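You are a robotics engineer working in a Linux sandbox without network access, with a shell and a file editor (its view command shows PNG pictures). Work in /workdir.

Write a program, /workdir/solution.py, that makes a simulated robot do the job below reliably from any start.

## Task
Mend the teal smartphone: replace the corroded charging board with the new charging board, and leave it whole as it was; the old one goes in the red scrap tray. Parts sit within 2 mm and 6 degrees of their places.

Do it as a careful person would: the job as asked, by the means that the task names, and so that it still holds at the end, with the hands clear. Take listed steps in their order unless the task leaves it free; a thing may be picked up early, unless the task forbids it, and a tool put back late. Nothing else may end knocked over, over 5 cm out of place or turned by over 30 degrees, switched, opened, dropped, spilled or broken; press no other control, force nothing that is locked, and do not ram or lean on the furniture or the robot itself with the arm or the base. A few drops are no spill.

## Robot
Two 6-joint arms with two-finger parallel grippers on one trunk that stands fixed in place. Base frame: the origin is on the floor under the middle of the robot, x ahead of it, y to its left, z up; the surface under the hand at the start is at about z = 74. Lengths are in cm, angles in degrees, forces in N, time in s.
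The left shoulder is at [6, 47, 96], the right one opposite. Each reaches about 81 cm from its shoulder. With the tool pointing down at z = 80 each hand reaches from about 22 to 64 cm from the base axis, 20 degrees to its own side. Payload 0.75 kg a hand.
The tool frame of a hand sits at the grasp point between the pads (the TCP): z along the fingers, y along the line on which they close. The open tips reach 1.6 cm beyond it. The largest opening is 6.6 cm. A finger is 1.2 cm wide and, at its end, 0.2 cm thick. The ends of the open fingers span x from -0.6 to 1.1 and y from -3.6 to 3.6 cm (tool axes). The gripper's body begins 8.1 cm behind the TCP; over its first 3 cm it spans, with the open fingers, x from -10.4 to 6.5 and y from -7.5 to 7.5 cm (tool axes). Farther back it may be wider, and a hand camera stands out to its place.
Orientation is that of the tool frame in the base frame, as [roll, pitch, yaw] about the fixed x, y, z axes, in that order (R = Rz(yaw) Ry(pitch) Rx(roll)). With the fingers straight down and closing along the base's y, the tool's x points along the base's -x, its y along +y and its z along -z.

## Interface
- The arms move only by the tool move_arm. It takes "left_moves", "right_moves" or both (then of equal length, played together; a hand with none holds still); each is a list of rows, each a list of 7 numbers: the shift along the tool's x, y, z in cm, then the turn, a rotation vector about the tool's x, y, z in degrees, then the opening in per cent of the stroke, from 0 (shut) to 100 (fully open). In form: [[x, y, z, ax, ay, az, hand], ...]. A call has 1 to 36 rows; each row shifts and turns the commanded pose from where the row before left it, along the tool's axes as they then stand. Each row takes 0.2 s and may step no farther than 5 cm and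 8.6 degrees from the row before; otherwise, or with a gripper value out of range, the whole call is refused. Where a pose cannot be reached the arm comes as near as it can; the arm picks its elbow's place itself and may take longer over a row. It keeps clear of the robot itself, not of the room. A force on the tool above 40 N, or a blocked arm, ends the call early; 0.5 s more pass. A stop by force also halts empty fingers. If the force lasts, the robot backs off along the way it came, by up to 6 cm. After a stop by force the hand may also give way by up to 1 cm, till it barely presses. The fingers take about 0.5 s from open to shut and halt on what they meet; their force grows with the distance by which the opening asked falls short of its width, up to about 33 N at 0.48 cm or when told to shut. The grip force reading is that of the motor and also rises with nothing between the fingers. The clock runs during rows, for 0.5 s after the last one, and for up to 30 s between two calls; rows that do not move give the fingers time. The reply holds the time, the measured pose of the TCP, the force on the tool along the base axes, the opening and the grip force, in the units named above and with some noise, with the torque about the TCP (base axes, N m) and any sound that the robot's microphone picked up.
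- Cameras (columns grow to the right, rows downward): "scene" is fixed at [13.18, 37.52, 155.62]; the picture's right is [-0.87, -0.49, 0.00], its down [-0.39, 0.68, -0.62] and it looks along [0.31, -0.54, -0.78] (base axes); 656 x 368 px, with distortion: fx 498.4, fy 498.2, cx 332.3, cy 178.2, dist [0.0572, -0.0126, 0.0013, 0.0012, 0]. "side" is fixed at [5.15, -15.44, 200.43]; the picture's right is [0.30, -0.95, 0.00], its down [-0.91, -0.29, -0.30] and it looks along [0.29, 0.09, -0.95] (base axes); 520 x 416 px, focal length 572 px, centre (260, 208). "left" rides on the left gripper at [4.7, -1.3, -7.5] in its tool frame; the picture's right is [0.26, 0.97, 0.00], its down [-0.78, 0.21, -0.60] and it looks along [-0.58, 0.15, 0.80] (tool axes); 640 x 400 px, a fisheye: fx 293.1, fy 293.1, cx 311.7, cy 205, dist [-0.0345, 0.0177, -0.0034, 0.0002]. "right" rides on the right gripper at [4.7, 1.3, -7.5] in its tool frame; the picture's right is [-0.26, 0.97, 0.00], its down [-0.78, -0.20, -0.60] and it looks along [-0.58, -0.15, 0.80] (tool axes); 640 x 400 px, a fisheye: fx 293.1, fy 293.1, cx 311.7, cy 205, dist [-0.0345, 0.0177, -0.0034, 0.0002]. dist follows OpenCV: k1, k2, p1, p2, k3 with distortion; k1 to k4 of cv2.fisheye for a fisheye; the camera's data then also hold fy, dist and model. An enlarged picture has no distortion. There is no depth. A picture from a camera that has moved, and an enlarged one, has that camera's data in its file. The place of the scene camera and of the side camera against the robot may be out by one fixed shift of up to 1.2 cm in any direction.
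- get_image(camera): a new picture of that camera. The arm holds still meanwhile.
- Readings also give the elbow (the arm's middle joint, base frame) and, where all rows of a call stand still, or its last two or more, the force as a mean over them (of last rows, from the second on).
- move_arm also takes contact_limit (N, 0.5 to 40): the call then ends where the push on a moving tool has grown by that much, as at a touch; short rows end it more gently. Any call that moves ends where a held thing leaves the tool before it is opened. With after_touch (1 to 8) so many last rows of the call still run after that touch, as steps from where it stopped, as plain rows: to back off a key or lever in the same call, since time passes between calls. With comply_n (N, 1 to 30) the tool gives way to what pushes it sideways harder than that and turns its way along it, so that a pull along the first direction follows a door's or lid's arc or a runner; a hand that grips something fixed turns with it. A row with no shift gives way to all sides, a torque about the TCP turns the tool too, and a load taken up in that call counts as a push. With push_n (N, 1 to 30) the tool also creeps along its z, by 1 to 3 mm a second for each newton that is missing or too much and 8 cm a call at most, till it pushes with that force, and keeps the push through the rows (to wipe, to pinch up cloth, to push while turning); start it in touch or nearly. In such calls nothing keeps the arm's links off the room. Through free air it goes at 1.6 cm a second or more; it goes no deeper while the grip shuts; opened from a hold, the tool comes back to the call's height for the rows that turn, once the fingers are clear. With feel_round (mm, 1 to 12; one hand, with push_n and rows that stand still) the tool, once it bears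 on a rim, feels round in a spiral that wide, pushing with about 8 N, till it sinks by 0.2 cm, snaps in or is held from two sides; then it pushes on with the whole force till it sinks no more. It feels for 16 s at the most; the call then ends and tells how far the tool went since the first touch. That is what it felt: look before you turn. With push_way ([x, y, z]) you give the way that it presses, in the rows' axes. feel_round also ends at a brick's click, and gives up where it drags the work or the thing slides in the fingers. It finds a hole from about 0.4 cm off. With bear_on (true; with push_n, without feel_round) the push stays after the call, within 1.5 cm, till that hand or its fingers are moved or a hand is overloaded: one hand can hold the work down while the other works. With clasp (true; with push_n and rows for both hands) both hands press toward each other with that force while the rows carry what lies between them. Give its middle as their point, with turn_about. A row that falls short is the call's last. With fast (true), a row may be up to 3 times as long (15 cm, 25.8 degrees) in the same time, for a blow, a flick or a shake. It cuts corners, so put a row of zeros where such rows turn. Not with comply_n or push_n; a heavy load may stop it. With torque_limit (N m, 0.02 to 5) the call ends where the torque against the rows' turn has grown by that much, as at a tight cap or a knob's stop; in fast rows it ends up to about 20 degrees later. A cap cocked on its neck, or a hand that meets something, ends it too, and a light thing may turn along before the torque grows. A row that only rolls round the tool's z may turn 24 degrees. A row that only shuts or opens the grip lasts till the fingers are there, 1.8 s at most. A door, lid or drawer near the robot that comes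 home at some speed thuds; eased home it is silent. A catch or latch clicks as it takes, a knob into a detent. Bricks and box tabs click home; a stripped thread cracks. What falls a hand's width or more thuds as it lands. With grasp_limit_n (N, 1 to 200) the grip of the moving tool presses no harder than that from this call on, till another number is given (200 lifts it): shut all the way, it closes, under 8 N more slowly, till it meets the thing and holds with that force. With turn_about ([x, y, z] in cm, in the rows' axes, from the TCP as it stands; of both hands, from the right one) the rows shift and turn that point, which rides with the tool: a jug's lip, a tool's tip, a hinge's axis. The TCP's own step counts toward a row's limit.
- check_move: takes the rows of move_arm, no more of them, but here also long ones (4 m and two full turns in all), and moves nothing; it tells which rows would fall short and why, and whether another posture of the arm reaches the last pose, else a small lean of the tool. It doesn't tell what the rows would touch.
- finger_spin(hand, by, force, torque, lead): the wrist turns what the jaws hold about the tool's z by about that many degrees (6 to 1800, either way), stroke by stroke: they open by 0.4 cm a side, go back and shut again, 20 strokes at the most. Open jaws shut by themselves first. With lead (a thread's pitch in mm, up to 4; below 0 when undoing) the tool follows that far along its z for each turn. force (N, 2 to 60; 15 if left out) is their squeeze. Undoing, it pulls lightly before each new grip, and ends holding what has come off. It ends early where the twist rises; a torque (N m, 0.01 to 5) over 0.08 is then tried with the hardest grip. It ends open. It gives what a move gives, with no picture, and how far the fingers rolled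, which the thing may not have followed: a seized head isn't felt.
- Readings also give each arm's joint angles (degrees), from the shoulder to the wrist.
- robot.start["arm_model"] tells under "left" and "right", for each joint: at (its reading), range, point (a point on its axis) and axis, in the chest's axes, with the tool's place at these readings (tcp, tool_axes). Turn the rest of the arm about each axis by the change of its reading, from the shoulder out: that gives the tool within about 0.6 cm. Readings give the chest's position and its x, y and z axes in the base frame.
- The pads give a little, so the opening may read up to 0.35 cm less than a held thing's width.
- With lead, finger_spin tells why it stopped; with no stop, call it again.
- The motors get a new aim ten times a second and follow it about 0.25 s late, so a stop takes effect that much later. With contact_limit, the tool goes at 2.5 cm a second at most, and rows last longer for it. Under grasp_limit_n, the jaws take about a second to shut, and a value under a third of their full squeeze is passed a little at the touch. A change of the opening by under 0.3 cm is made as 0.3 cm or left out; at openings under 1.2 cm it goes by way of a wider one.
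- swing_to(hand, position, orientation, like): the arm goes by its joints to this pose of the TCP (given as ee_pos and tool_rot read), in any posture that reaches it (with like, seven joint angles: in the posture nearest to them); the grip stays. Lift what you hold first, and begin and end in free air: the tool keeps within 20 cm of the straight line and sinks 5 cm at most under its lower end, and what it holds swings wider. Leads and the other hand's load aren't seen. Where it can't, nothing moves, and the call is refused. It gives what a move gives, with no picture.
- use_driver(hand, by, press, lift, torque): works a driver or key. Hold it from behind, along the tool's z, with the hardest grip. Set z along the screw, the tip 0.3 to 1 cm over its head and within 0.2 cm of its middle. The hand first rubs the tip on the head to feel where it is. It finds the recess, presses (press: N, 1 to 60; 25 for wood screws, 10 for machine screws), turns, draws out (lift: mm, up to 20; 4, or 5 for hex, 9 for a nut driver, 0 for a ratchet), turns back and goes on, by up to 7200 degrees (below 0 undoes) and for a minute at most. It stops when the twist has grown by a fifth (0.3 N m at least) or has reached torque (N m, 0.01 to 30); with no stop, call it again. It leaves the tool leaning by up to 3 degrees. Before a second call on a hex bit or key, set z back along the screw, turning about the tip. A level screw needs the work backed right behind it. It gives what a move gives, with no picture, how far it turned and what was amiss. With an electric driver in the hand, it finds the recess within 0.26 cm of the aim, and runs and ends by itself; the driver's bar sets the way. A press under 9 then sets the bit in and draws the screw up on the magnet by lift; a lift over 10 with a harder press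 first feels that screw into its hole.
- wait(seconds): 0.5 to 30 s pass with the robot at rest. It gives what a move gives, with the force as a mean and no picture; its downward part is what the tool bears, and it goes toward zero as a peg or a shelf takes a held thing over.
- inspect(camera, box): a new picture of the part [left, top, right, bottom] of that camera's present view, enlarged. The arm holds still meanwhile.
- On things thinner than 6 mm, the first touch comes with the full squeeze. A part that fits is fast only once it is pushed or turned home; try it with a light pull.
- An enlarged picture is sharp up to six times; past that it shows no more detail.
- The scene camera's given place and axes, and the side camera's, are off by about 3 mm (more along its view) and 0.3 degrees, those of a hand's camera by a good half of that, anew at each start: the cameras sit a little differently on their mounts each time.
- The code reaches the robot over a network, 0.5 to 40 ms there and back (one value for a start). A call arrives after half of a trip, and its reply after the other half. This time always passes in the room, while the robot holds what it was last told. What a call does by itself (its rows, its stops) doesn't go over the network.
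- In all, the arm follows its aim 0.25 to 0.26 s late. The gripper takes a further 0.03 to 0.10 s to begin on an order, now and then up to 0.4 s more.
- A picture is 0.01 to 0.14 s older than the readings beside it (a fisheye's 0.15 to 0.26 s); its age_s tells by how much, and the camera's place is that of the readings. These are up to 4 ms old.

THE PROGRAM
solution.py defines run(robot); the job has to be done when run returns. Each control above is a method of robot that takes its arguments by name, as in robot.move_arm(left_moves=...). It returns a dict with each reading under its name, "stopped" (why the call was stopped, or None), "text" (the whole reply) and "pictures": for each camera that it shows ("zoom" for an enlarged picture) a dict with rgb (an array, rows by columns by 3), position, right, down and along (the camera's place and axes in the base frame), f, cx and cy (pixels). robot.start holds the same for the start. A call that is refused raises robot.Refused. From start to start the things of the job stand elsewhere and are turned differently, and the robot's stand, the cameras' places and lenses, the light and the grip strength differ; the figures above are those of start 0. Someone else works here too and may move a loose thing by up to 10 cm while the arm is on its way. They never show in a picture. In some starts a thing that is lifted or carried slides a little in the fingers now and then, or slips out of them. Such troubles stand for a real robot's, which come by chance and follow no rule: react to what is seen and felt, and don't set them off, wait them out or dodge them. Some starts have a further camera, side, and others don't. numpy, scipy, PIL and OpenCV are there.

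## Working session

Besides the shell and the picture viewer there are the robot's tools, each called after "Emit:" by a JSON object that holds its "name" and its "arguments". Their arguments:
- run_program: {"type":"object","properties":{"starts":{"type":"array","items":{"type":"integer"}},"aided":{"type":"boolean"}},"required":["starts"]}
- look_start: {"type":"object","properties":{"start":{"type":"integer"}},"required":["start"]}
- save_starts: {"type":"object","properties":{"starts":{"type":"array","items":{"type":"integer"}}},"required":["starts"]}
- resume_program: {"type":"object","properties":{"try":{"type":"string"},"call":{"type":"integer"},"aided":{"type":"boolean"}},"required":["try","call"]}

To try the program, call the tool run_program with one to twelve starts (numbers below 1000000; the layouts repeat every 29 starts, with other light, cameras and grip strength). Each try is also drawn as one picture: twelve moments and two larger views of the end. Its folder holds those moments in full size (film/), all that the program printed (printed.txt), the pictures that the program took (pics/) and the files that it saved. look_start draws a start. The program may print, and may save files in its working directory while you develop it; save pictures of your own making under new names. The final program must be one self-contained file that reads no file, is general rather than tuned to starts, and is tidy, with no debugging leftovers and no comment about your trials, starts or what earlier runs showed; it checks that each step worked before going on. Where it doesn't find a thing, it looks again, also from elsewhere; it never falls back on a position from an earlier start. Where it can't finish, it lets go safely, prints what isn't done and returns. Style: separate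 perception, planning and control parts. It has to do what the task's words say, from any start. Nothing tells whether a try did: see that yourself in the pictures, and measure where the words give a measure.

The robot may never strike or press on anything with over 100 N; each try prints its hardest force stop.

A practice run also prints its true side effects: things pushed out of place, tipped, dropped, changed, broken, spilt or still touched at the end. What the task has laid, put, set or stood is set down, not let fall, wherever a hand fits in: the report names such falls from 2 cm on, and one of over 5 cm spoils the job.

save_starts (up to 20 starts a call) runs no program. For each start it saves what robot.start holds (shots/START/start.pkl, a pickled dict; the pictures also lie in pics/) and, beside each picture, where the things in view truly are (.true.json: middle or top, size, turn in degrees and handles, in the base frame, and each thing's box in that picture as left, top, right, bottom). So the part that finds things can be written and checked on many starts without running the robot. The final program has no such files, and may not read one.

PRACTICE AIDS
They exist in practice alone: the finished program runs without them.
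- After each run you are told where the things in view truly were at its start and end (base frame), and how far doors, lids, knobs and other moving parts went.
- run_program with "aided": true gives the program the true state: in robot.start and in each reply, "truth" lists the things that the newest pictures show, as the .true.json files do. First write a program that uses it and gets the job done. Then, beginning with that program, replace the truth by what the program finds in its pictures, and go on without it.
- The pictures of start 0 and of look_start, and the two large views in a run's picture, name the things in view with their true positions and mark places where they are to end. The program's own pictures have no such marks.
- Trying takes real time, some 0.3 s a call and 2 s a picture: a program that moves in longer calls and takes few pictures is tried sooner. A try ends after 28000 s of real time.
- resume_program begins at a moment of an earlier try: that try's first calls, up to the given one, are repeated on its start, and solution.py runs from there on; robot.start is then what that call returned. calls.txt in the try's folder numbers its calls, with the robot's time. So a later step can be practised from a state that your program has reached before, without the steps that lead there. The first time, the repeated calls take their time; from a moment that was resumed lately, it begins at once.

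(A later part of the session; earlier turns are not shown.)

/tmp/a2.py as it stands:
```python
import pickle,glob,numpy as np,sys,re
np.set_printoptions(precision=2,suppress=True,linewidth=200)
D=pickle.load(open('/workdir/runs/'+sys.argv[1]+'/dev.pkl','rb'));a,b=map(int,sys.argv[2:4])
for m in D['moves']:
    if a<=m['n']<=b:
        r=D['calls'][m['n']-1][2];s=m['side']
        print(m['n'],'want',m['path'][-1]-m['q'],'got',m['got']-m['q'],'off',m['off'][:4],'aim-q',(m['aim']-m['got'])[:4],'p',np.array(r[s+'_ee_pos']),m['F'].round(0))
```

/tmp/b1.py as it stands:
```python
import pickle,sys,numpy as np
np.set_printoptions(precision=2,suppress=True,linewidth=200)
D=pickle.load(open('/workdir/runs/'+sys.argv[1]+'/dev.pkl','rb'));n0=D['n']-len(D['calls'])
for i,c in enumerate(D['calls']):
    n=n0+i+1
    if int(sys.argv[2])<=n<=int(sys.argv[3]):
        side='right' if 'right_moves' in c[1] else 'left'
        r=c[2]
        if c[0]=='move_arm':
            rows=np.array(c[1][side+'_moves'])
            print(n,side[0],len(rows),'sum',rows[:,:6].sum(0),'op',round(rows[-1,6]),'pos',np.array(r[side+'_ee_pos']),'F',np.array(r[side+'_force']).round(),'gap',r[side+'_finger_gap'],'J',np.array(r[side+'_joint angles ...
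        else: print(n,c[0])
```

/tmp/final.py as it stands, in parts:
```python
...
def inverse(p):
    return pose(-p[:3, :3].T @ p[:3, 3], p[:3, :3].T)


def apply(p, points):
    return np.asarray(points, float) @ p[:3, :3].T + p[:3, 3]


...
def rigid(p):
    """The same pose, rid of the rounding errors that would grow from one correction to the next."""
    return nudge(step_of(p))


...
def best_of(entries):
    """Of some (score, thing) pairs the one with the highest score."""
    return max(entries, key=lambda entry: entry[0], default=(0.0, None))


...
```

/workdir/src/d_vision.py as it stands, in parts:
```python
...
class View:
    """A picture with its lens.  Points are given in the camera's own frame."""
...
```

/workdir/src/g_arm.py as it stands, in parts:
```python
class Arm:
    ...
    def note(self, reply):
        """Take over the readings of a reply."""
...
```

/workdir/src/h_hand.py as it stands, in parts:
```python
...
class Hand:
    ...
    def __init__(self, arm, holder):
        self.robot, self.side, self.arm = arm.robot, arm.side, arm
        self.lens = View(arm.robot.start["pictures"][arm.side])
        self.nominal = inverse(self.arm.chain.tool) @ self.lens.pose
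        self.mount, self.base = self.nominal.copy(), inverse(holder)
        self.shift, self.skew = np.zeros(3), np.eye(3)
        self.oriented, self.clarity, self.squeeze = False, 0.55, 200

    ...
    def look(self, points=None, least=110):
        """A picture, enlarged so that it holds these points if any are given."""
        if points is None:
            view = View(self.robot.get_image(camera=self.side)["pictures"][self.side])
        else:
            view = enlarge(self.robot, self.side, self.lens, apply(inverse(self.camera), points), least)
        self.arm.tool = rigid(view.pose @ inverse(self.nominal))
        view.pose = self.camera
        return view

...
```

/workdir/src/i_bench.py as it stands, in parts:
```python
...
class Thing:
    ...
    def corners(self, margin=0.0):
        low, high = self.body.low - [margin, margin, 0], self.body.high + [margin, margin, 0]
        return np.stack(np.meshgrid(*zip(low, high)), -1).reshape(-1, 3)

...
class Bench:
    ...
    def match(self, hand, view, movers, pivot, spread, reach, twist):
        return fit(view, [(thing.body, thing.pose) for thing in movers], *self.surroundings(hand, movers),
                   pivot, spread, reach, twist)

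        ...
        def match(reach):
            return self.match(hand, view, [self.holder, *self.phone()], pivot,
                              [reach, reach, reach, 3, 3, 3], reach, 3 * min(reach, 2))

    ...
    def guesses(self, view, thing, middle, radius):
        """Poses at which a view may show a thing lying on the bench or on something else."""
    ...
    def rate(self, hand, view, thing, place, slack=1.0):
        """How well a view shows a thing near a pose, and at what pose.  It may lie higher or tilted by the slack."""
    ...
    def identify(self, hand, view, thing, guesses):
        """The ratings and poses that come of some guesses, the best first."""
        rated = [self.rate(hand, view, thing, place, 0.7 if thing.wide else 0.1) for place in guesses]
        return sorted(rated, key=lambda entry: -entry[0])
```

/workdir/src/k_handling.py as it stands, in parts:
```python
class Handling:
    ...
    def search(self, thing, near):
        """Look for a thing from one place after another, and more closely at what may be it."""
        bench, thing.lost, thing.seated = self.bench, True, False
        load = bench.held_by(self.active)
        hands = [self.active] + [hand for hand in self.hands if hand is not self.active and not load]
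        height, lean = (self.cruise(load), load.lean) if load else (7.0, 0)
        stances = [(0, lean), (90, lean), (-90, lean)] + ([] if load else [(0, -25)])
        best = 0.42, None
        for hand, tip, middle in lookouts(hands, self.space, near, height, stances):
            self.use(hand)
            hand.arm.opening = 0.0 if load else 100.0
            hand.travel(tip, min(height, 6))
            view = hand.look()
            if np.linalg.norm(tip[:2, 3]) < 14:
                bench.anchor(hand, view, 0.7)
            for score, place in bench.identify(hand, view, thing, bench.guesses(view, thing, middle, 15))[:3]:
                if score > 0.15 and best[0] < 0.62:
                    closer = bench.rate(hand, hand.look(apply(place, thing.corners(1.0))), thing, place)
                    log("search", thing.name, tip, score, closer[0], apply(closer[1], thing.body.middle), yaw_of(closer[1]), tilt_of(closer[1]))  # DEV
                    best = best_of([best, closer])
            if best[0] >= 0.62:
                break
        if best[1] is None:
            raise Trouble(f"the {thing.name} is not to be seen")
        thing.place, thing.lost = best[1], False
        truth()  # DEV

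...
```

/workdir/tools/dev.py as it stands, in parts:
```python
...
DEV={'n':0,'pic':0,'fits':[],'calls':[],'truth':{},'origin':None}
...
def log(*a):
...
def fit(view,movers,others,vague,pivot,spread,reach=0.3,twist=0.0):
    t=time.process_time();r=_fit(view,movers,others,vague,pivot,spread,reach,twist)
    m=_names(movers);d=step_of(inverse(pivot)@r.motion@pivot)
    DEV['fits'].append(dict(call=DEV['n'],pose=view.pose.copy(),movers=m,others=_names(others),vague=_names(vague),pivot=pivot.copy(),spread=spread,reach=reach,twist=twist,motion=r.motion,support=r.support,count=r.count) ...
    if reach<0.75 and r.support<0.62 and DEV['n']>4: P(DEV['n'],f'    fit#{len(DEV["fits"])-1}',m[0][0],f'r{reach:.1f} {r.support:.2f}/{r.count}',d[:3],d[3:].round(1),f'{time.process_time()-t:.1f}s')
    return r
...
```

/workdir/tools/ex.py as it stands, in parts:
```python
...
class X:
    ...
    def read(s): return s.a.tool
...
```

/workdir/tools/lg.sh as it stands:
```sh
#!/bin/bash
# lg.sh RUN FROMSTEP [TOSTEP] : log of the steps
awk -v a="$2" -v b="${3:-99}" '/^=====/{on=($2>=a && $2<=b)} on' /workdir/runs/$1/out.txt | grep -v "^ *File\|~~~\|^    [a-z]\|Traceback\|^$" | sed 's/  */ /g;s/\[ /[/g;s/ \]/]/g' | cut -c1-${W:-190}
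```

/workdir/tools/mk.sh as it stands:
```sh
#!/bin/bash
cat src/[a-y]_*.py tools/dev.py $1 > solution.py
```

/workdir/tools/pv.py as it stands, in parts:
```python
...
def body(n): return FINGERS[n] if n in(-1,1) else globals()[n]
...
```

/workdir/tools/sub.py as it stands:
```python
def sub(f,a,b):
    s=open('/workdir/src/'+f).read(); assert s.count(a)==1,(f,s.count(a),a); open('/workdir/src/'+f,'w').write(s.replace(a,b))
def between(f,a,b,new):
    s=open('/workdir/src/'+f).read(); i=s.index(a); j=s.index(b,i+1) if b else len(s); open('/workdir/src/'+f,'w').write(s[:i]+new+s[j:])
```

```bash
cd /workdir && cat > /tmp/e4.py <<'E'
exec(open('/workdir/tools/sub.py').read())
sub('h_hand.py','''        self.nominal = inverse(self.arm.chain.tool) @ self.lens.pose
        self.mount, self.base = self.nominal.copy(), inverse(holder)
''','''        self.mount, self.base = inverse(arm.chain.tool) @ self.lens.pose, inverse(holder)
''')
sub('h_hand.py','''        if points is None:
            view = View(''','''        self.arm.note(self.robot.wait(seconds=0.5))
        if points is None:
            view = View(''')
sub('h_hand.py','''        self.arm.tool = rigid(view.pose @ inverse(self.nominal))
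''','')
E
python3 /tmp/e4.py; grep -n nominal src/*.py; W=150 tools/lg.sh 037_start146 12 12 | grep -v "fit#.*HOLDER\|fit#.*FRAME\|lift" | head -24;  W=150 tools/lg.sh 037_start146 0 11 | grep "guard" | tail -4
```

```text
===== 12 fit the connector guard call 343 real 733 cpu 51
346 resembles connector guard -0.0
346 TROUBLE the connector guard is not where it was
350 fit#255 GUARD r0.5 0.28/40 [-0.01 0. 0.] [0. -0. -0.] 0.0s
350 fit#256 GUARD r0.5 0.28/40 [-0.01 0. 0.] [0. -0. -0.] 0.0s
350 fit#257 GUARD r0.5 0.28/40 [0.01 -0. 0.] [-0. 0. -0.] 0.0s
350 fit#258 GUARD r0.5 0.23/40 [-0.11 -0.05 -0.] [0. -0. 0.5] 0.0s
350 fit#259 GUARD r0.5 0.33/83 [-0.06 0.01 -0.] [-0. 0. 0.3] 0.0s
350 fit#260 GUARD r0.5 0.33/83 [0.06 -0.01 -0.] [0. -0. 0.3] 0.0s
350 fit#261 GUARD r0.5 0.27/105 [0.22 -0.42 -0.] [-0. 0. -0.1] 0.0s
350 fit#264 GUARD r0.5 0.52/122 [-0.07 0.11 -0.] [0. 0. -0.] 0.0s
351 fit#265 GUARD r0.5 0.50/40 [0.03 -0.01 -0.] [0. 0. 0.1] 0.0s
351 search connector guard [-18. 8. 7.] yaw 180.0 0.37 0.32 [-17.34 17.72 -1.2] 130.52 0.03
352 fit#266 GUARD r0.5 0.50/40 [0.03 -0.01 -0.] [0. 0. 0.] 0.0s
352 search connector guard [-18. 8. 7.] yaw 180.0 0.37 0.32 [-17.33 17.72 -1.2] 130.52 0.04
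354 fit#267 GUARD r0.5 0.00/0 [0. 0. 0.] [0. 0. 0.] 0.0s
354 fit#268 GUARD r0.5 0.00/0 [0. 0. 0.] [0. 0. 0.] 0.0s
354 fit#269 GUARD r0.5 0.00/0 [0. 0. 0.] [0. 0. 0.] 0.0s
354 fit#270 GUARD r0.5 0.33/40 [-0.15 -0.09 0.] [0. -0. 0.2] 0.0s
354 fit#271 GUARD r0.5 0.33/40 [0.15 0.09 0.] [-0. 0. 0.2] 0.0s
354 fit#272 GUARD r0.5 0.00/0 [0. 0. 0.] [0. 0. 0.] 0.0s
354 fit#273 GUARD r0.5 0.00/0 [0. 0. 0.] [0. 0. 0.] 0.0s
354 fit#274 GUARD r0.5 0.00/0 [0. 0. 0.] [0. 0. 0.] 0.0s
354 fit#275 GUARD r0.5 0.49/87 [0.27 0.14 -0.] [-0. 0. 0.1] 0.0s
90 resembles connector guard 0.75
90 lies connector guard [-17.1 9.2 -1.15] 90.34 0.0
 T guard -17,9.2,-1.2 y90 t0 z-1.4
 T battery -0.9,-0.1,0.6 y0 t0 z0.4 | guard -17.5,18,-1.2 y89 t0 z-1.4
```

```bash
cd /workdir && grep "search" runs/037_start146/out.txt | sed 's/  */ /g' | awk '$0~/17\.[0-9]* 1[78]\./' | cut -c1-120; python3 tools/pv.py 037_start146 350 351 f265 $(grep "search" runs/037_start146/out.txt | sed 's/  */ /g' | awk '$0~/17\.[0-9]* 1[78]\./{print $1}' | tail -n 3)
```

```text
351 search connector guard [-18. 8. 7.] yaw 180.0 0.37 0.32 [-17.34 17.72 -1.2 ] 130.52 0.03
352 search connector guard [-18. 8. 7.] yaw 180.0 0.37 0.32 [-17.33 17.72 -1.2 ] 130.52 0.04
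357 search connector guard [-15. 12. 7.] yaw 180.0 0.28 0.38 [-17.27 17.58 -1.2 ] 140.51 0.02
358 search connector guard [-15. 12. 7.] yaw 180.0 0.28 0.38 [-17.27 17.58 -1.19] 140.34 0.02
361 search connector guard [-18. 0. 7.] yaw 180.0 0.33 0.3 [-17.2 17.8 -1.21] 139.93 0.06
362 search connector guard [-18. 0. 7.] yaw 180.0 0.33 0.3 [-17.2 17.8 -1.22] 139.91 0.07
365 search connector guard [-21. 12. 7.] yaw 180.0 0.3 0.35 [-17.33 17.44 -1.2 ] 130.17 0.02
366 search connector guard [-21. 12. 7.] yaw 180.0 0.3 0.34 [-17.33 17.42 -1.19] 130.94 0.03
392 search connector guard [-18. 8. 7.] yaw 180.0 0.37 0.33 [-17.35 17.57 -1.2 ] 130.45 0.05
393 search connector guard [-18. 8. 7.] yaw 180.0 0.37 0.33 [-17.35 17.57 -1.2 ] 130.45 0.05
400 search connector guard [-15. 12. 7.] yaw 180.0 0.27 0.38 [-17.27 17.47 -1.2 ] 140.07 0.02
403 search connector guard [-18. 0. 7.] yaw 180.0 0.28 0.3 [-17.22 17.57 -1.21] 140.01 0.07
404 search connector guard [-18. 0. 7.] yaw 180.0 0.28 0.3 [-17.23 17.57 -1.21] 140.01 0.07
405 search connector guard [-18. 0. 7.] yaw 180.0 0.16 0.35 [-17.84 17.5 -1.21] 29.16 0.1
408 search connector guard [-21. 12. 7.] yaw 180.0 0.29 0.34 [-17.32 17.29 -1.19] 131.67 0.05
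409 search connector guard [-21. 12. 7.] yaw 180.0 0.29 0.33 [-17.32 17.31 -1.2 ] 130.75 0.01
431 search connector guard [-18. 8. 7.] yaw 180.0 0.37 0.33 [-17.3 17.58 -1.2 ] 130.41 0.04
432 search connector guard [-18. 8. 7.] yaw 180.0 0.37 0.33 [-17.31 17.57 -1.2 ] 130.41 0.05
433 search connector guard [-18. 8. 7.] yaw 180.0 0.33 0.41 [-17.72 17.51 -1.2 ] 40.68 0.04
440 search connector guard [-15. 12. 7.] yaw 180.0 0.29 0.38 [-17.25 17.45 -1.21] 139.82 0.01
443 search connector guard [-18. 0. 7.] yaw 180.0 0.24 0.3 [-17.19 17.56 -1.21] 140.05 0.07
444 search connector guard [-18. 0. 7.] yaw 180.0 0.24 0.3 [-17.19 17.56 -1.21] 140.06 0.07
447 search connector guard [-21. 12. 7.] yaw 180.0 0.5 0.66 [-17.44 17.81 -1.18] 89.43 0.07
```

View /workdir/view/a.png

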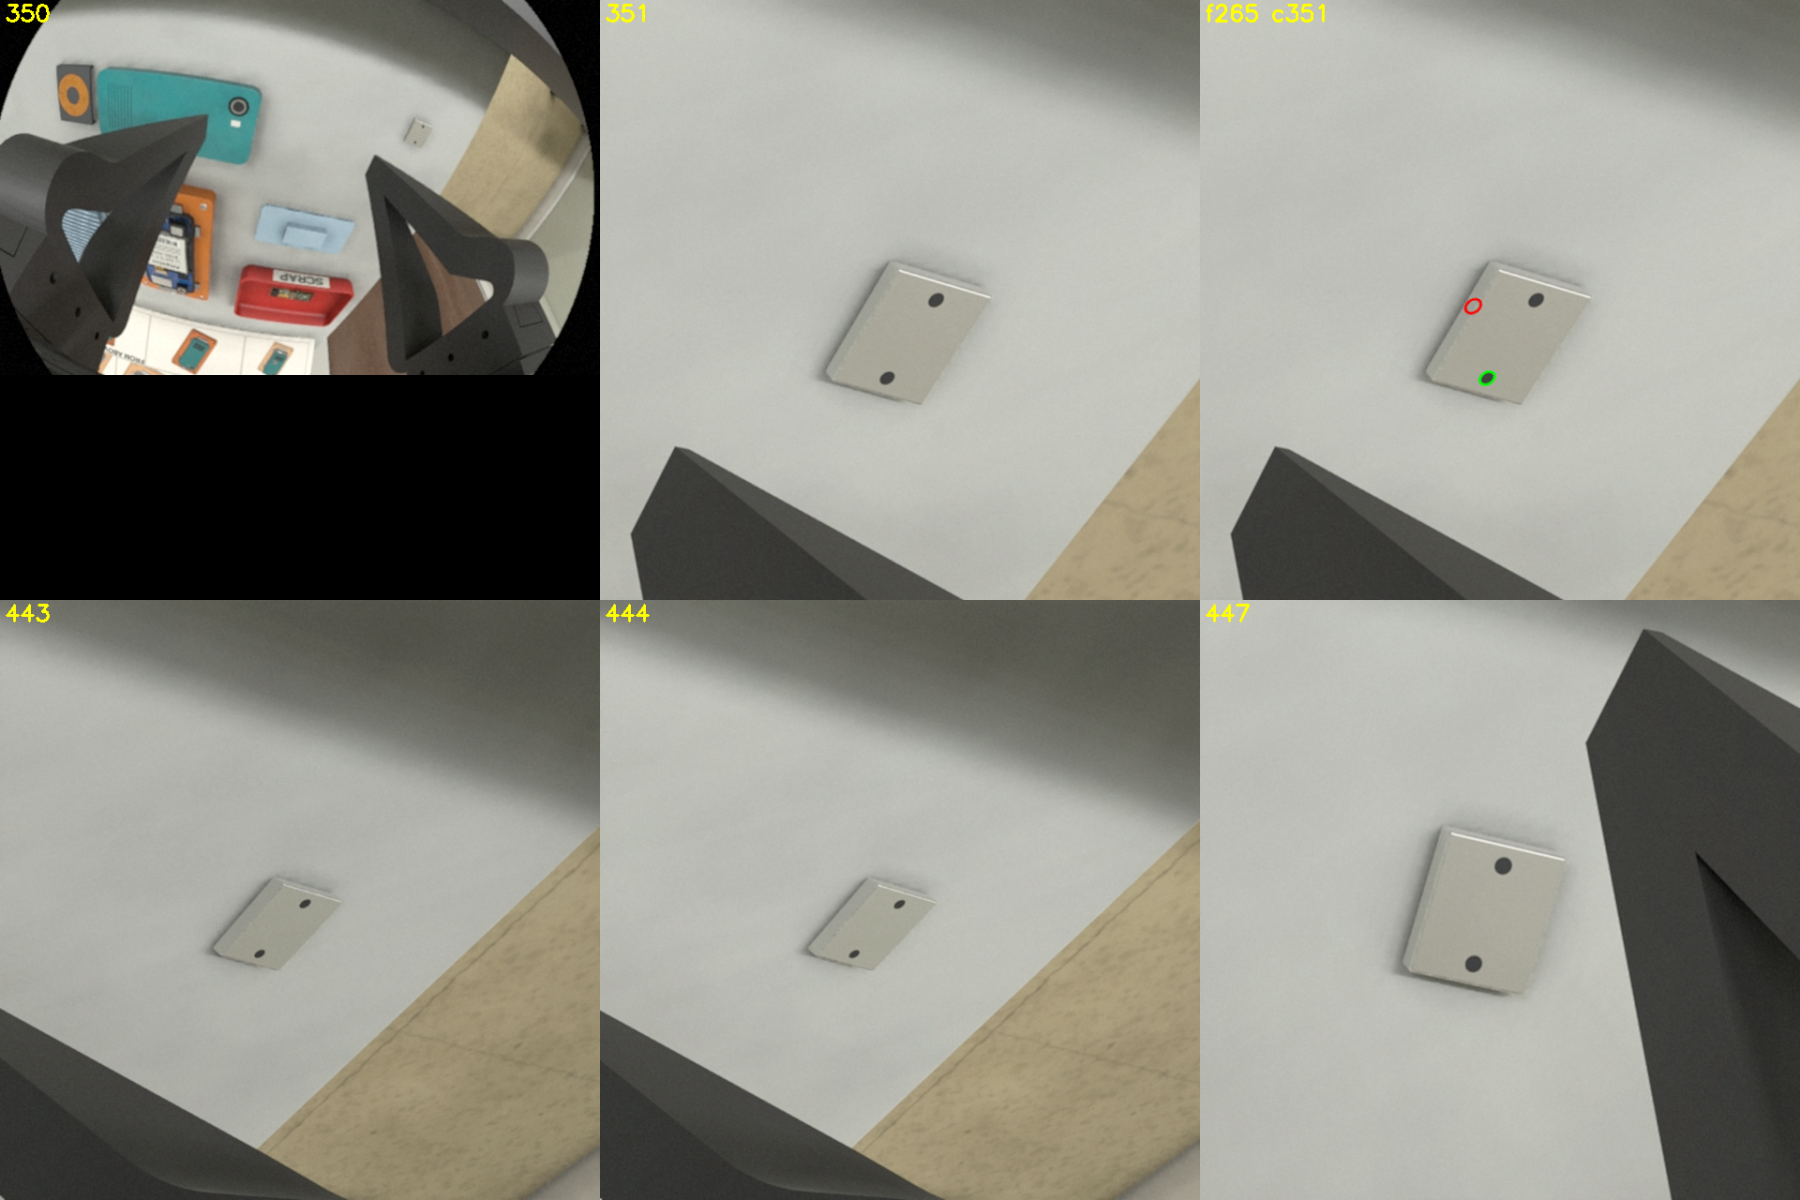

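```bash
cd /workdir && cat > /tmp/e5.py <<'E'
exec(open('/workdir/tools/sub.py').read())
between('k_handling.py','            for score, place in bench.identify(hand, view, thing, bench.guesses(view, thing, middle, 15))[:3]:','            if best[0] >= 0.62:','''            spots = []
            for score, place in bench.identify(hand, view, thing, bench.guesses(view, thing, middle, 15)):
                spot = apply(place, thing.body.middle)
                if score > 0.15 and best[0] < 0.62 and len(spots) < 3 and all(np.linalg.norm(spot - old) > 1 for old in spots):
                    spots.append(spot)
                    closer = hand.look(apply(place, thing.corners(1.0)))
                    best = best_of([best] + [bench.rate(hand, closer, thing, guess)
                                             for guess in [place, *bench.guesses(closer, thing, spot, 1.5)]])
                    log("search", thing.name, tip, score, spot, best[0], best[1])  # DEV
''')
sub('tools/dev.py'.replace('tools/','../tools/'),"if reach<0.75 and r.support<0.62 and DEV['n']>4:","if reach<0.75 and twist!=6 and r.support<(0.5 if m[0][0] in('HOLDER','FRAME') else 0.62) and DEV['n']>4:")
E
python3 /tmp/e5.py; L(){ W=150 tools/lg.sh 037_start$1 $2 $2 | grep -v "fit#.*HOLDER\|fit#.*FRAME\|lift\|fit#.*r0.5" | head -$3; }; L 153 9 14; L 147 5 14; L 145 7 16; L 150 3 12
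```

```text
===== 9 fit the link cable call 224 real 473 cpu 37
227 resembles link cable 0.78
227 TROUBLE the link cable is not where it was
232 search link cable [-21. -12. 7.] yaw 180.0 0.81 0.91 [-19.84 -15.37 -1.] -0.25 0.78
235 resembles link cable 0.9
238 fit#175 CABLE r0.3 0.39/218 [-0.01 -0.03 -0.02] [-0. 0. -0.1] 0.1s
238 fit#176 CABLE r0.3 0.47/218 [0.02 -0.03 -0.05] [-0. 0.9 -0.3] 0.1s
238 resembles link cable 0.85
238 TROUBLE the link cable is not where it was
243 search link cable [-21. -12. 7.] yaw 180.0 0.81 0.91 [-19.84 -15.36 -0.99] -0.29 0.86
246 resembles link cable 0.91
249 fit#192 CABLE r0.3 0.57/221 [0.02 0.05 0.01] [-0. 0. -0.1] 0.1s
249 fit#193 CABLE r0.3 0.59/221 [0.02 0.06 0.04] [0.1 0.5 -0.1] 0.1s
249 resembles link cable 0.9
===== 5 take out the battery call 116 real 313 cpu 31
124 pick battery 0.65 [0.08 0.01 -0.58] | l tip [-0.88 0.03 1.37] F [8. -13. 1.] gap 5.2 off [-0.4 0.5]
126 pick battery 0.0 [-0.03 -0.07 0.04] | l tip [-0.77 -0.05 0.75] F [4. -6. 6.] gap 5.2 off [0.5 0.6]
128 grip 15 0 0.8 [-0.03 -0.05 0.17] | l tip [-0.77 -0.03 0.62] F [5. -8. 1.] gap 4.66 off [-0.2 0.2]
129 TROUBLE the fingers did not close on the battery
132 side 180.0 1 [-0.01 -0. 0.01] -0.36 0.67
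134 side -90.0 2 [-0.03 -0.01 0.02] -0.07 0.5 ~ [-0.03 -0. 0.03]
139 pick battery 0.6 [0.08 -0.03 -0.66] | l tip [-0.89 -0.01 1.5] F [-0. 3. 4.] gap 5.16 off [0.6 0.1]
143 pick battery 0.0 [0.08 0.01 -0.15] | l tip [-0.89 0.03 0.99] F [-9. 13. 2.] gap 5.16 off [-0.1 1.]
147 pick battery 0.0 [0.08 0.13 0.12] | l tip [-0.89 0.16 0.72] F [5. -6. -4.] gap 5.16 off [-1.6 0.4]
149 pick battery 0.0 [-0.03 0.05 -0.01] | l tip [-0.77 0.07 0.85] F [-1. 1. -4.] gap 5.16 off [-1.6 0.6]
151 grip 15 0 0.8 [-0.12 -0.06 -0.08] | l tip [-0.68 -0.04 0.91] F [-6. 9. 0.] gap 4.28 off [-1.2 0.8]
156 spot check battery 3406 0 0
161 set battery -0.1 | l tip [-12.29 10.62 -0.98] F [-3. 4. 11.] gap 4.28 off [1.6 0.2]
===== 7 put the corroded board in the scrap tray call 169 real 365 cpu 27
174 pick corroded board 0.68 [-0.04 0.02 -0.72] | r tip [-5.14 -2. 1.26] F [5. 4. -2.] gap 1.48 off [-0.8 0.]
178 pick corroded board 0.0 [0.01 0.06 -0.09] | r tip [-5.2 -1.95 0.63] F [-10. -11. 2.] gap 1.48 off [-0.2 -0.]
182 pick corroded board 0.0 [-0.03 0.03 -0.06] | r tip [-5.18 -1.98 0.61] F [1. 1. 1.] gap 1.48 off [-0.3 0.4]
184 grip 0 0 0.77 [-0.08 0.15 -0.27] | r tip [-5.13 -1.87 0.82] F [4. 3. 2.] gap 0.0 off [-0.5 0.6]
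185 TROUBLE the fingers did not close on the corroded board
188 side 180.0 1 [-0.02 0. 0.02] 0.03 0.34
190 side 90.0 2 [0.02 0.05 0.08] 0.08 0.49 ~ [-0.03 0.01 0.01]
195 pick corroded board 0.73 [-0. 0.03 -0.81] | r tip [-5.22 -1.98 1.31] F [3. 4. 6.] gap 1.5 off [0.5 0.3]
197 pick corroded board 0.0 [0.04 -0. 0.05] | r tip [-5.26 -2.01 0.46] F [4. 4. 8.] gap 1.5 off [0.3 0.7]
199 grip 0 0 0.77 [0.02 -0.03 0.08] | r tip [-5.23 -2.04 0.43] F [9. 9. 2.] gap 0.62 off [-0.4 0.4]
207 set corroded board 0.03 | r tip [-14.47 -4.72 -0.9] F [-4. -4. 13.] gap 0.62 off [1.4 -0.]
214 resembles corroded board 0.9
214 lies corroded board [-14.17 -2.48 -0.7] -0.16 0.19
 T old -14.2,-2.4,-0.8 y0 t0 z-1.0
===== 3 take out the connector guard call 57 real 195 cpu 22
63 pick connector guard 0.73 [-0.03 0.1 -0.58] | r tip [-4.91 -0.59 1.46] F [4. 5. 4.] gap 2.25 off [0.5 0.3]
65 pick connector guard 0.0 [-0.07 0.07 -0.05] | r tip [-4.94 -0.62 0.93] F [-3. -2. 5.] gap 2.25 off [0.5 0.4]
67 grip 0 0 0.6 [0.04 -0.09 -0.34] | r tip [-5.09 -0.52 1.22] F [-2. -1. 2.] gap 0.0 off [-0.2 0.6]
68 TROUBLE the fingers did not close on the connector guard
75 pick connector guard 0.78 [-0.08 0.04 -0.7] | r tip [-4.97 -0.63 1.53] F [-3. -4. -3.] gap 2.21 off [-1.3 0.5]
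79 pick connector guard 0.0 [-0.01 0.11 -0.06] | r tip [-4.9 -0.56 0.89] F [-4. -4. 2.] gap 2.21 off [-0. 0.6]
81 grip 0 0 0.6 [0.03 -0.1 -0.01] | r tip [-5.11 -0.52 0.84] F [12. 13. 5.] gap 1.59 off [-0.4 0.3]
82 !! ['heard: pop'] None
86 spot check connector guard 925 0 0
90 set connector guard 0.08 | r tip [-21.82 3.16 -1.29] F [-6. -13. 10.] gap 1.59 off [1.2 0.6]
95 resembles connector guard 0.7
```

```bash
cd /workdir && python3 /tmp/b1.py 037_start145 179 185 | cut -c1-200; python3 /tmp/a2.py 037_start145 179 183; python3 /tmp/b1.py 037_start150 62 68| cut -c1-200; python3 /tmp/a2.py 037_start150 62 66; python3 /tmp/b1.py 037_start147 125 128| cut -c1-200
```

```text
179 r 3 sum [ 0.09 -0.18  0.2   0.3   0.32  0.22] op 23 pos [43.72 -6.04 77.82] F [-6. -5.  1.] gap 1.48 J [47.1 52.5  0.  60.6  0.9 65.1 49.2] []
180 r 3 sum [ 0.13 -0.06 -0.03  0.17  0.31 -0.09] op 23 pos [43.71 -6.06 77.81] F [2. 3. 1.] gap 1.48 J [47.1 52.5  0.  60.6  0.9 65.1 49.2] []
181 r 3 sum [ 0.    0.01 -0.03 -0.08  0.03  0.01] op 23 pos [43.7  -6.07 77.79] F [1. 1. 1.] gap 1.48 J [47.1 52.5  0.  60.6  0.9 65.2 49.2] []
182 inspect
183 r 1 sum [-0.09  0.17 -0.3  -0.28 -0.34 -0.07] op 23 pos [43.71 -6.04 78.03] F [ -9. -10.   1.] gap 1.48 J [47.1 52.5  0.  60.1  1.  65.7 49.2] []
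184 r 2 sum [0. 0. 0. 0. 0. 0.] op 0 pos [43.73 -5.95 78.  ] F [4. 3. 2.] gap 0.0 J [47.1 52.5  0.  60.1  1.  65.5 49.2] []
185 r 2 sum [0. 0. 0. 0. 0. 0.] op 19 pos [43.74 -5.95 77.98] F [7. 7. 2.] gap 1.2 J [47.1 52.5  0.  60.2  1.  65.4 49.2] []
179 want [-0.06  0.06  0.07  0.04 -0.05  0.06] got [-0.06  0.03 -0.05 -0.01 -0.12  0.04] off [-0.03  0.14  0.    0.39] aim-q [-0.11 -0.1   0.21  0.48] p [43.72 -6.04 77.82] [-6. -5.  1.]
180 want [-0.03  0.05  0.09  0.13  0.1  -0.04] got [ 0.02  0.02 -0.02 -0.07  0.08  0.05] off [-0.03  0.15  0.07  0.42] aim-q [-0.11 -0.18  0.3   0.68] p [43.71 -6.06 77.81] [2. 3. 1.]
181 want [-0.03  0.04  0.09  0.18  0.05 -0.06] got [-0.03  0.04 -0.04  0.08  0.06 -0.06] off [-0.05  0.17  0.12  0.52] aim-q [-0.11 -0.26  0.37  0.68] p [43.7  -6.07 77.79] [1. 1. 1.]
62 r 3 sum [-0.16  0.06  0.2   0.1  -0.17 -0.01] op 35 pos [43.82 -5.53 78.74] F [4. 5. 4.] gap 2.25 J [ 46.3  53.6   0.   56.6   4.1  69.1 136.2] []
63 inspect
64 r 3 sum [-0.03  0.03  0.71 -0.16  0.06  0.31] op 35 pos [43.82 -5.56 78.18] F [-3. -2.  5.] gap 2.25 J [ 46.3  54.    0.   56.8   4.1  68.4 136. ] []
65 inspect
66 r 1 sum [ 0.2   0.16 -0.86 -0.48  0.55 -0.17] op 35 pos [43.81 -5.57 78.37] F [-14. -14.   1.] gap 2.25 J [ 46.3  54.    0.   56.5   4.1  69.  136. ] []
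67 r 2 sum [0. 0. 0. 0. 0. 0.] op 0 pos [43.79 -5.49 78.47] F [-2. -1.  2.] gap 0.0 J [ 46.4  54.    0.   56.4   3.9  69.  136.1] []
68 r 2 sum [0. 0. 0. 0. 0. 0.] op 33 pos [43.87 -5.58 78.24] F [ 8. 10.  1.] gap 2.21 J [ 46.3  54.    0.   56.8   3.8  68.4 136.1] []
62 want [-0.01  0.24  0.22  0.01 -0.12 -0.17] got [ 0.02  0.25  0.47 -0.05 -0.5  -0.11] off [ 0.05  0.09  0.33 -0.04] aim-q [0.02 0.46 0.25 0.03] p [43.82 -5.53 78.74] [4. 5. 4.]
64 want [ 0.    0.48  0.25 -0.01 -0.82  0.09] got [-0.02  0.47  0.21  0.02 -0.67 -0.17] off [ 0.04  0.09  0.21 -0.01] aim-q [ 0.07  0.54  0.41 -0.04] p [43.82 -5.56 78.18] [-3. -2.  5.]
125 l 3 sum [ 0.43  0.16  1.5  -0.17  0.21  0.08] op 79 pos [42.92  0.27 77.9 ] F [ 4. -6.  6.] gap 5.2 J [ 55.9  56.5   0.   53.8 -14.3  61.8  68.4] []
126 inspect
127 l 1 sum [-0.31 -0.31 -0.8   0.74 -0.4  -0.14] op 79 pos [42.87  0.34 77.83] F [ 6. -9.  1.] gap 5.2 J [ 55.9  56.5   0.   53.9 -14.3  61.8  68.4] []
128 l 2 sum [0. 0. 0. 0. 0. 0.] op 0 pos [42.87  0.3  77.78] F [ 5. -8.  1.] gap 4.66 J [ 55.9  56.5   0.   54.1 -14.4  61.5  68.4] []
```

```bash
cd /workdir && cat > /tmp/b9.py <<'E'
import re,glob,numpy as np,collections
np.set_printoptions(precision=2,suppress=True,linewidth=200)
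R=collections.defaultdict(list)
for f in sorted(glob.glob('/workdir/runs/03[127]_*/out.txt')):
    L=open(f).read().split('\n');name=None;step=0
    for i,l in enumerate(L):
        if l.startswith('====='): step=int(l.split()[1])
        m=re.match(r'\d+ pick (.*?) (\d\.\d+) \[(.*?)\]',l)
        if m: name=m[1];pre=np.array(m[3].split(),float);h=float(m[2])
        m=re.match(r'\d+ grip (\S+) \S+ \S+ \[(.*?)\].*gap (\S+)',l)
        if m and h==0:
            e=np.array(m[2].split(),float);bad=any('TROUBLE' in x for x in L[i+1:i+6])
            R[name].append((pre[2],e[2],bad,float(m[1])))
for n,r in R.items():
    r=np.array(r);print(n,len(r),'rms jump',np.std(r[:,1]-r[:,0]).round(2),'ok',np.sort(r[r[:,2]==0,1])[[0,1,2,-3,-2,-1]],'bad',r[r[:,2]==1,1])
E
python3 /tmp/b9.py; L(){ W=150 tools/lg.sh 037_start$1 $2 $2 | grep -v "fit#.*HOLDER\|fit#.*FRAME\|lift\|fit#.*r0.5\|resem" | head -$3; }; L 150 11 22 | tail -14; L 147 13 24 | tail -16; python3 tools/pv.py 037_start153 227 f175 f192
```

```text
back cover 28 rms jump 0.05 ok [-0.11 -0.08 -0.08  0.1   0.16  0.18] bad []
charging coil 34 rms jump 0.15 ok [-0.2  -0.17 -0.15  0.29  0.3   0.34] bad [-0.59]
connector guard 28 rms jump 0.07 ok [-0.1  -0.08 -0.08  0.04  0.05  0.06] bad [-0.34]
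loudspeaker 27 rms jump 0.04 ok [-0.14 -0.12 -0.1   0.06  0.07  0.09] bad []
battery 28 rms jump 0.06 ok [-0.15 -0.1  -0.08  0.05  0.07  0.07] bad [-0.04  0.17]
link cable 31 rms jump 0.09 ok [-0.41 -0.16 -0.12  0.05  0.06  0.06] bad [ 0.01 -0.05  0.16]
corroded board 27 rms jump 0.06 ok [-0.15 -0.13 -0.08  0.06  0.06  0.08] bad [-0.27]
406 seat loudspeaker [0. 0.01 -0.06 -0.01 0.15 0.04] ~ [0.01 0.02 0.24] ~ [0.05 0.06 0.32]
412 side 180.0 1 [0.01 0.02 0.] -0.07 0.01
414 fit#258 SPEAKER r0.4 0.54/78 [-0.16 0.01 0.] [-0. -0. 0.] 0.0s
414 fit#259 SPEAKER r0.4 0.54/78 [-0.16 0.02 0.02] [-0.1 -0.1 0.1] 0.0s
414 side 90.0 2 [-0.15 0.03 0.] -0.06 0.01
414 fit#261 SPEAKER r0.2 0.20/80 [-0. 0. -0.] [-0.6 0.4 0.3] 0.0s
414 check loudspeaker True 3.11 ~ [-0.15 0.1 0.22]
 T spk -5,1.6,0.8 y0 t0 z0.4
414 TROUBLE the loudspeaker did not drop into its seat
420 pick loudspeaker 0.77 [0.07 0.03 -0.68] | r tip [-5.11 1.59 1.73] F [-5. -5. 4.] gap 2.09 off [0.1 1.]
422 pick loudspeaker 0.0 [-0.01 0.05 -0.12] | r tip [-5.04 1.65 1.16] F [-1. -2. 4.] gap 2.09 off [0.5 0.4]
426 pick loudspeaker 0.0 [-0.09 -0.03 0.01] | r tip [-4.97 1.57 1.03] F [4. 5. 1.] gap 2.09 off [-0.4 0.7]
428 grip 5 0 0.6 [-0.06 -0.05 0.02] | r tip [-5. 1.55 1.02] F [10. 10. -1.] gap 1.38 off [-0.6 0.5]
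432 slide 0.08
522 side 180.0 1 [-0.03 0.11 0.14] -0.6 3.18
524 side -90.0 2 [-0.05 0.13 0.15] -0.65 4.33
524 check charging coil True 4.87 ~ [-0.04 0.08 0.19]
 T coil -0.9,0.1,1 y-1 t4 z0.5
524 TROUBLE the charging coil did not drop into its seat
530 pick charging coil 0.78 [-0.07 -0.04 -0.83] | l tip [-0.68 0.14 1.94] F [3. -4. 5.] gap 5.84 off [0.6 0.4]
534 pick charging coil 0.0 [0.07 0.09 0.16] | l tip [-0.84 0.21 0.94] F [17. -24. -7.] gap 5.84 off [-2.1 0.1]
538 pick charging coil 0.0 [-0.02 -0.05 -0.1] | l tip [-0.74 0.08 1.21] F [-8. 11. -3.] gap 5.84 off [-1.3 0.3]
542 pick charging coil 0.0 [0.06 -0.01 -0.11] | l tip [-0.82 0.12 1.22] F [-1. 1. 4.] gap 5.84 off [0.2 0.5]
546 pick charging coil 0.0 [0.08 0.05 0.01] | l tip [-0.84 0.17 1.09] F [7. -11. 2.] gap 5.84 off [-0.2 0.3]
548 grip 15 0 0.8 [0.06 0.06 0.05] | l tip [-0.82 0.17 1.05] F [2. -4. 1.] gap 4.96 off [-0.5 0.3]
552 seat charging coil [0.12 -0. 0. -0.58 0.48 0.22] ~ [-0.13 0.18 1.82]
555 seat charging coil [0.12 0. 0.01 -0.64 0.47 0.18] ~ [-0.03 0.07 0.8]
561 seat charging coil [0.12 -0. 0.01 -0.67 0.45 0.23] ~ [-0.01 0.03 0.54] ~ [0.01 0.04 0.56]
567 side 180.0 1 [-0.01 0.01 0.01] -0.29 0.65
569 side -90.0 2 [-0.01 0.02 0.02] -0.23 0.44
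```

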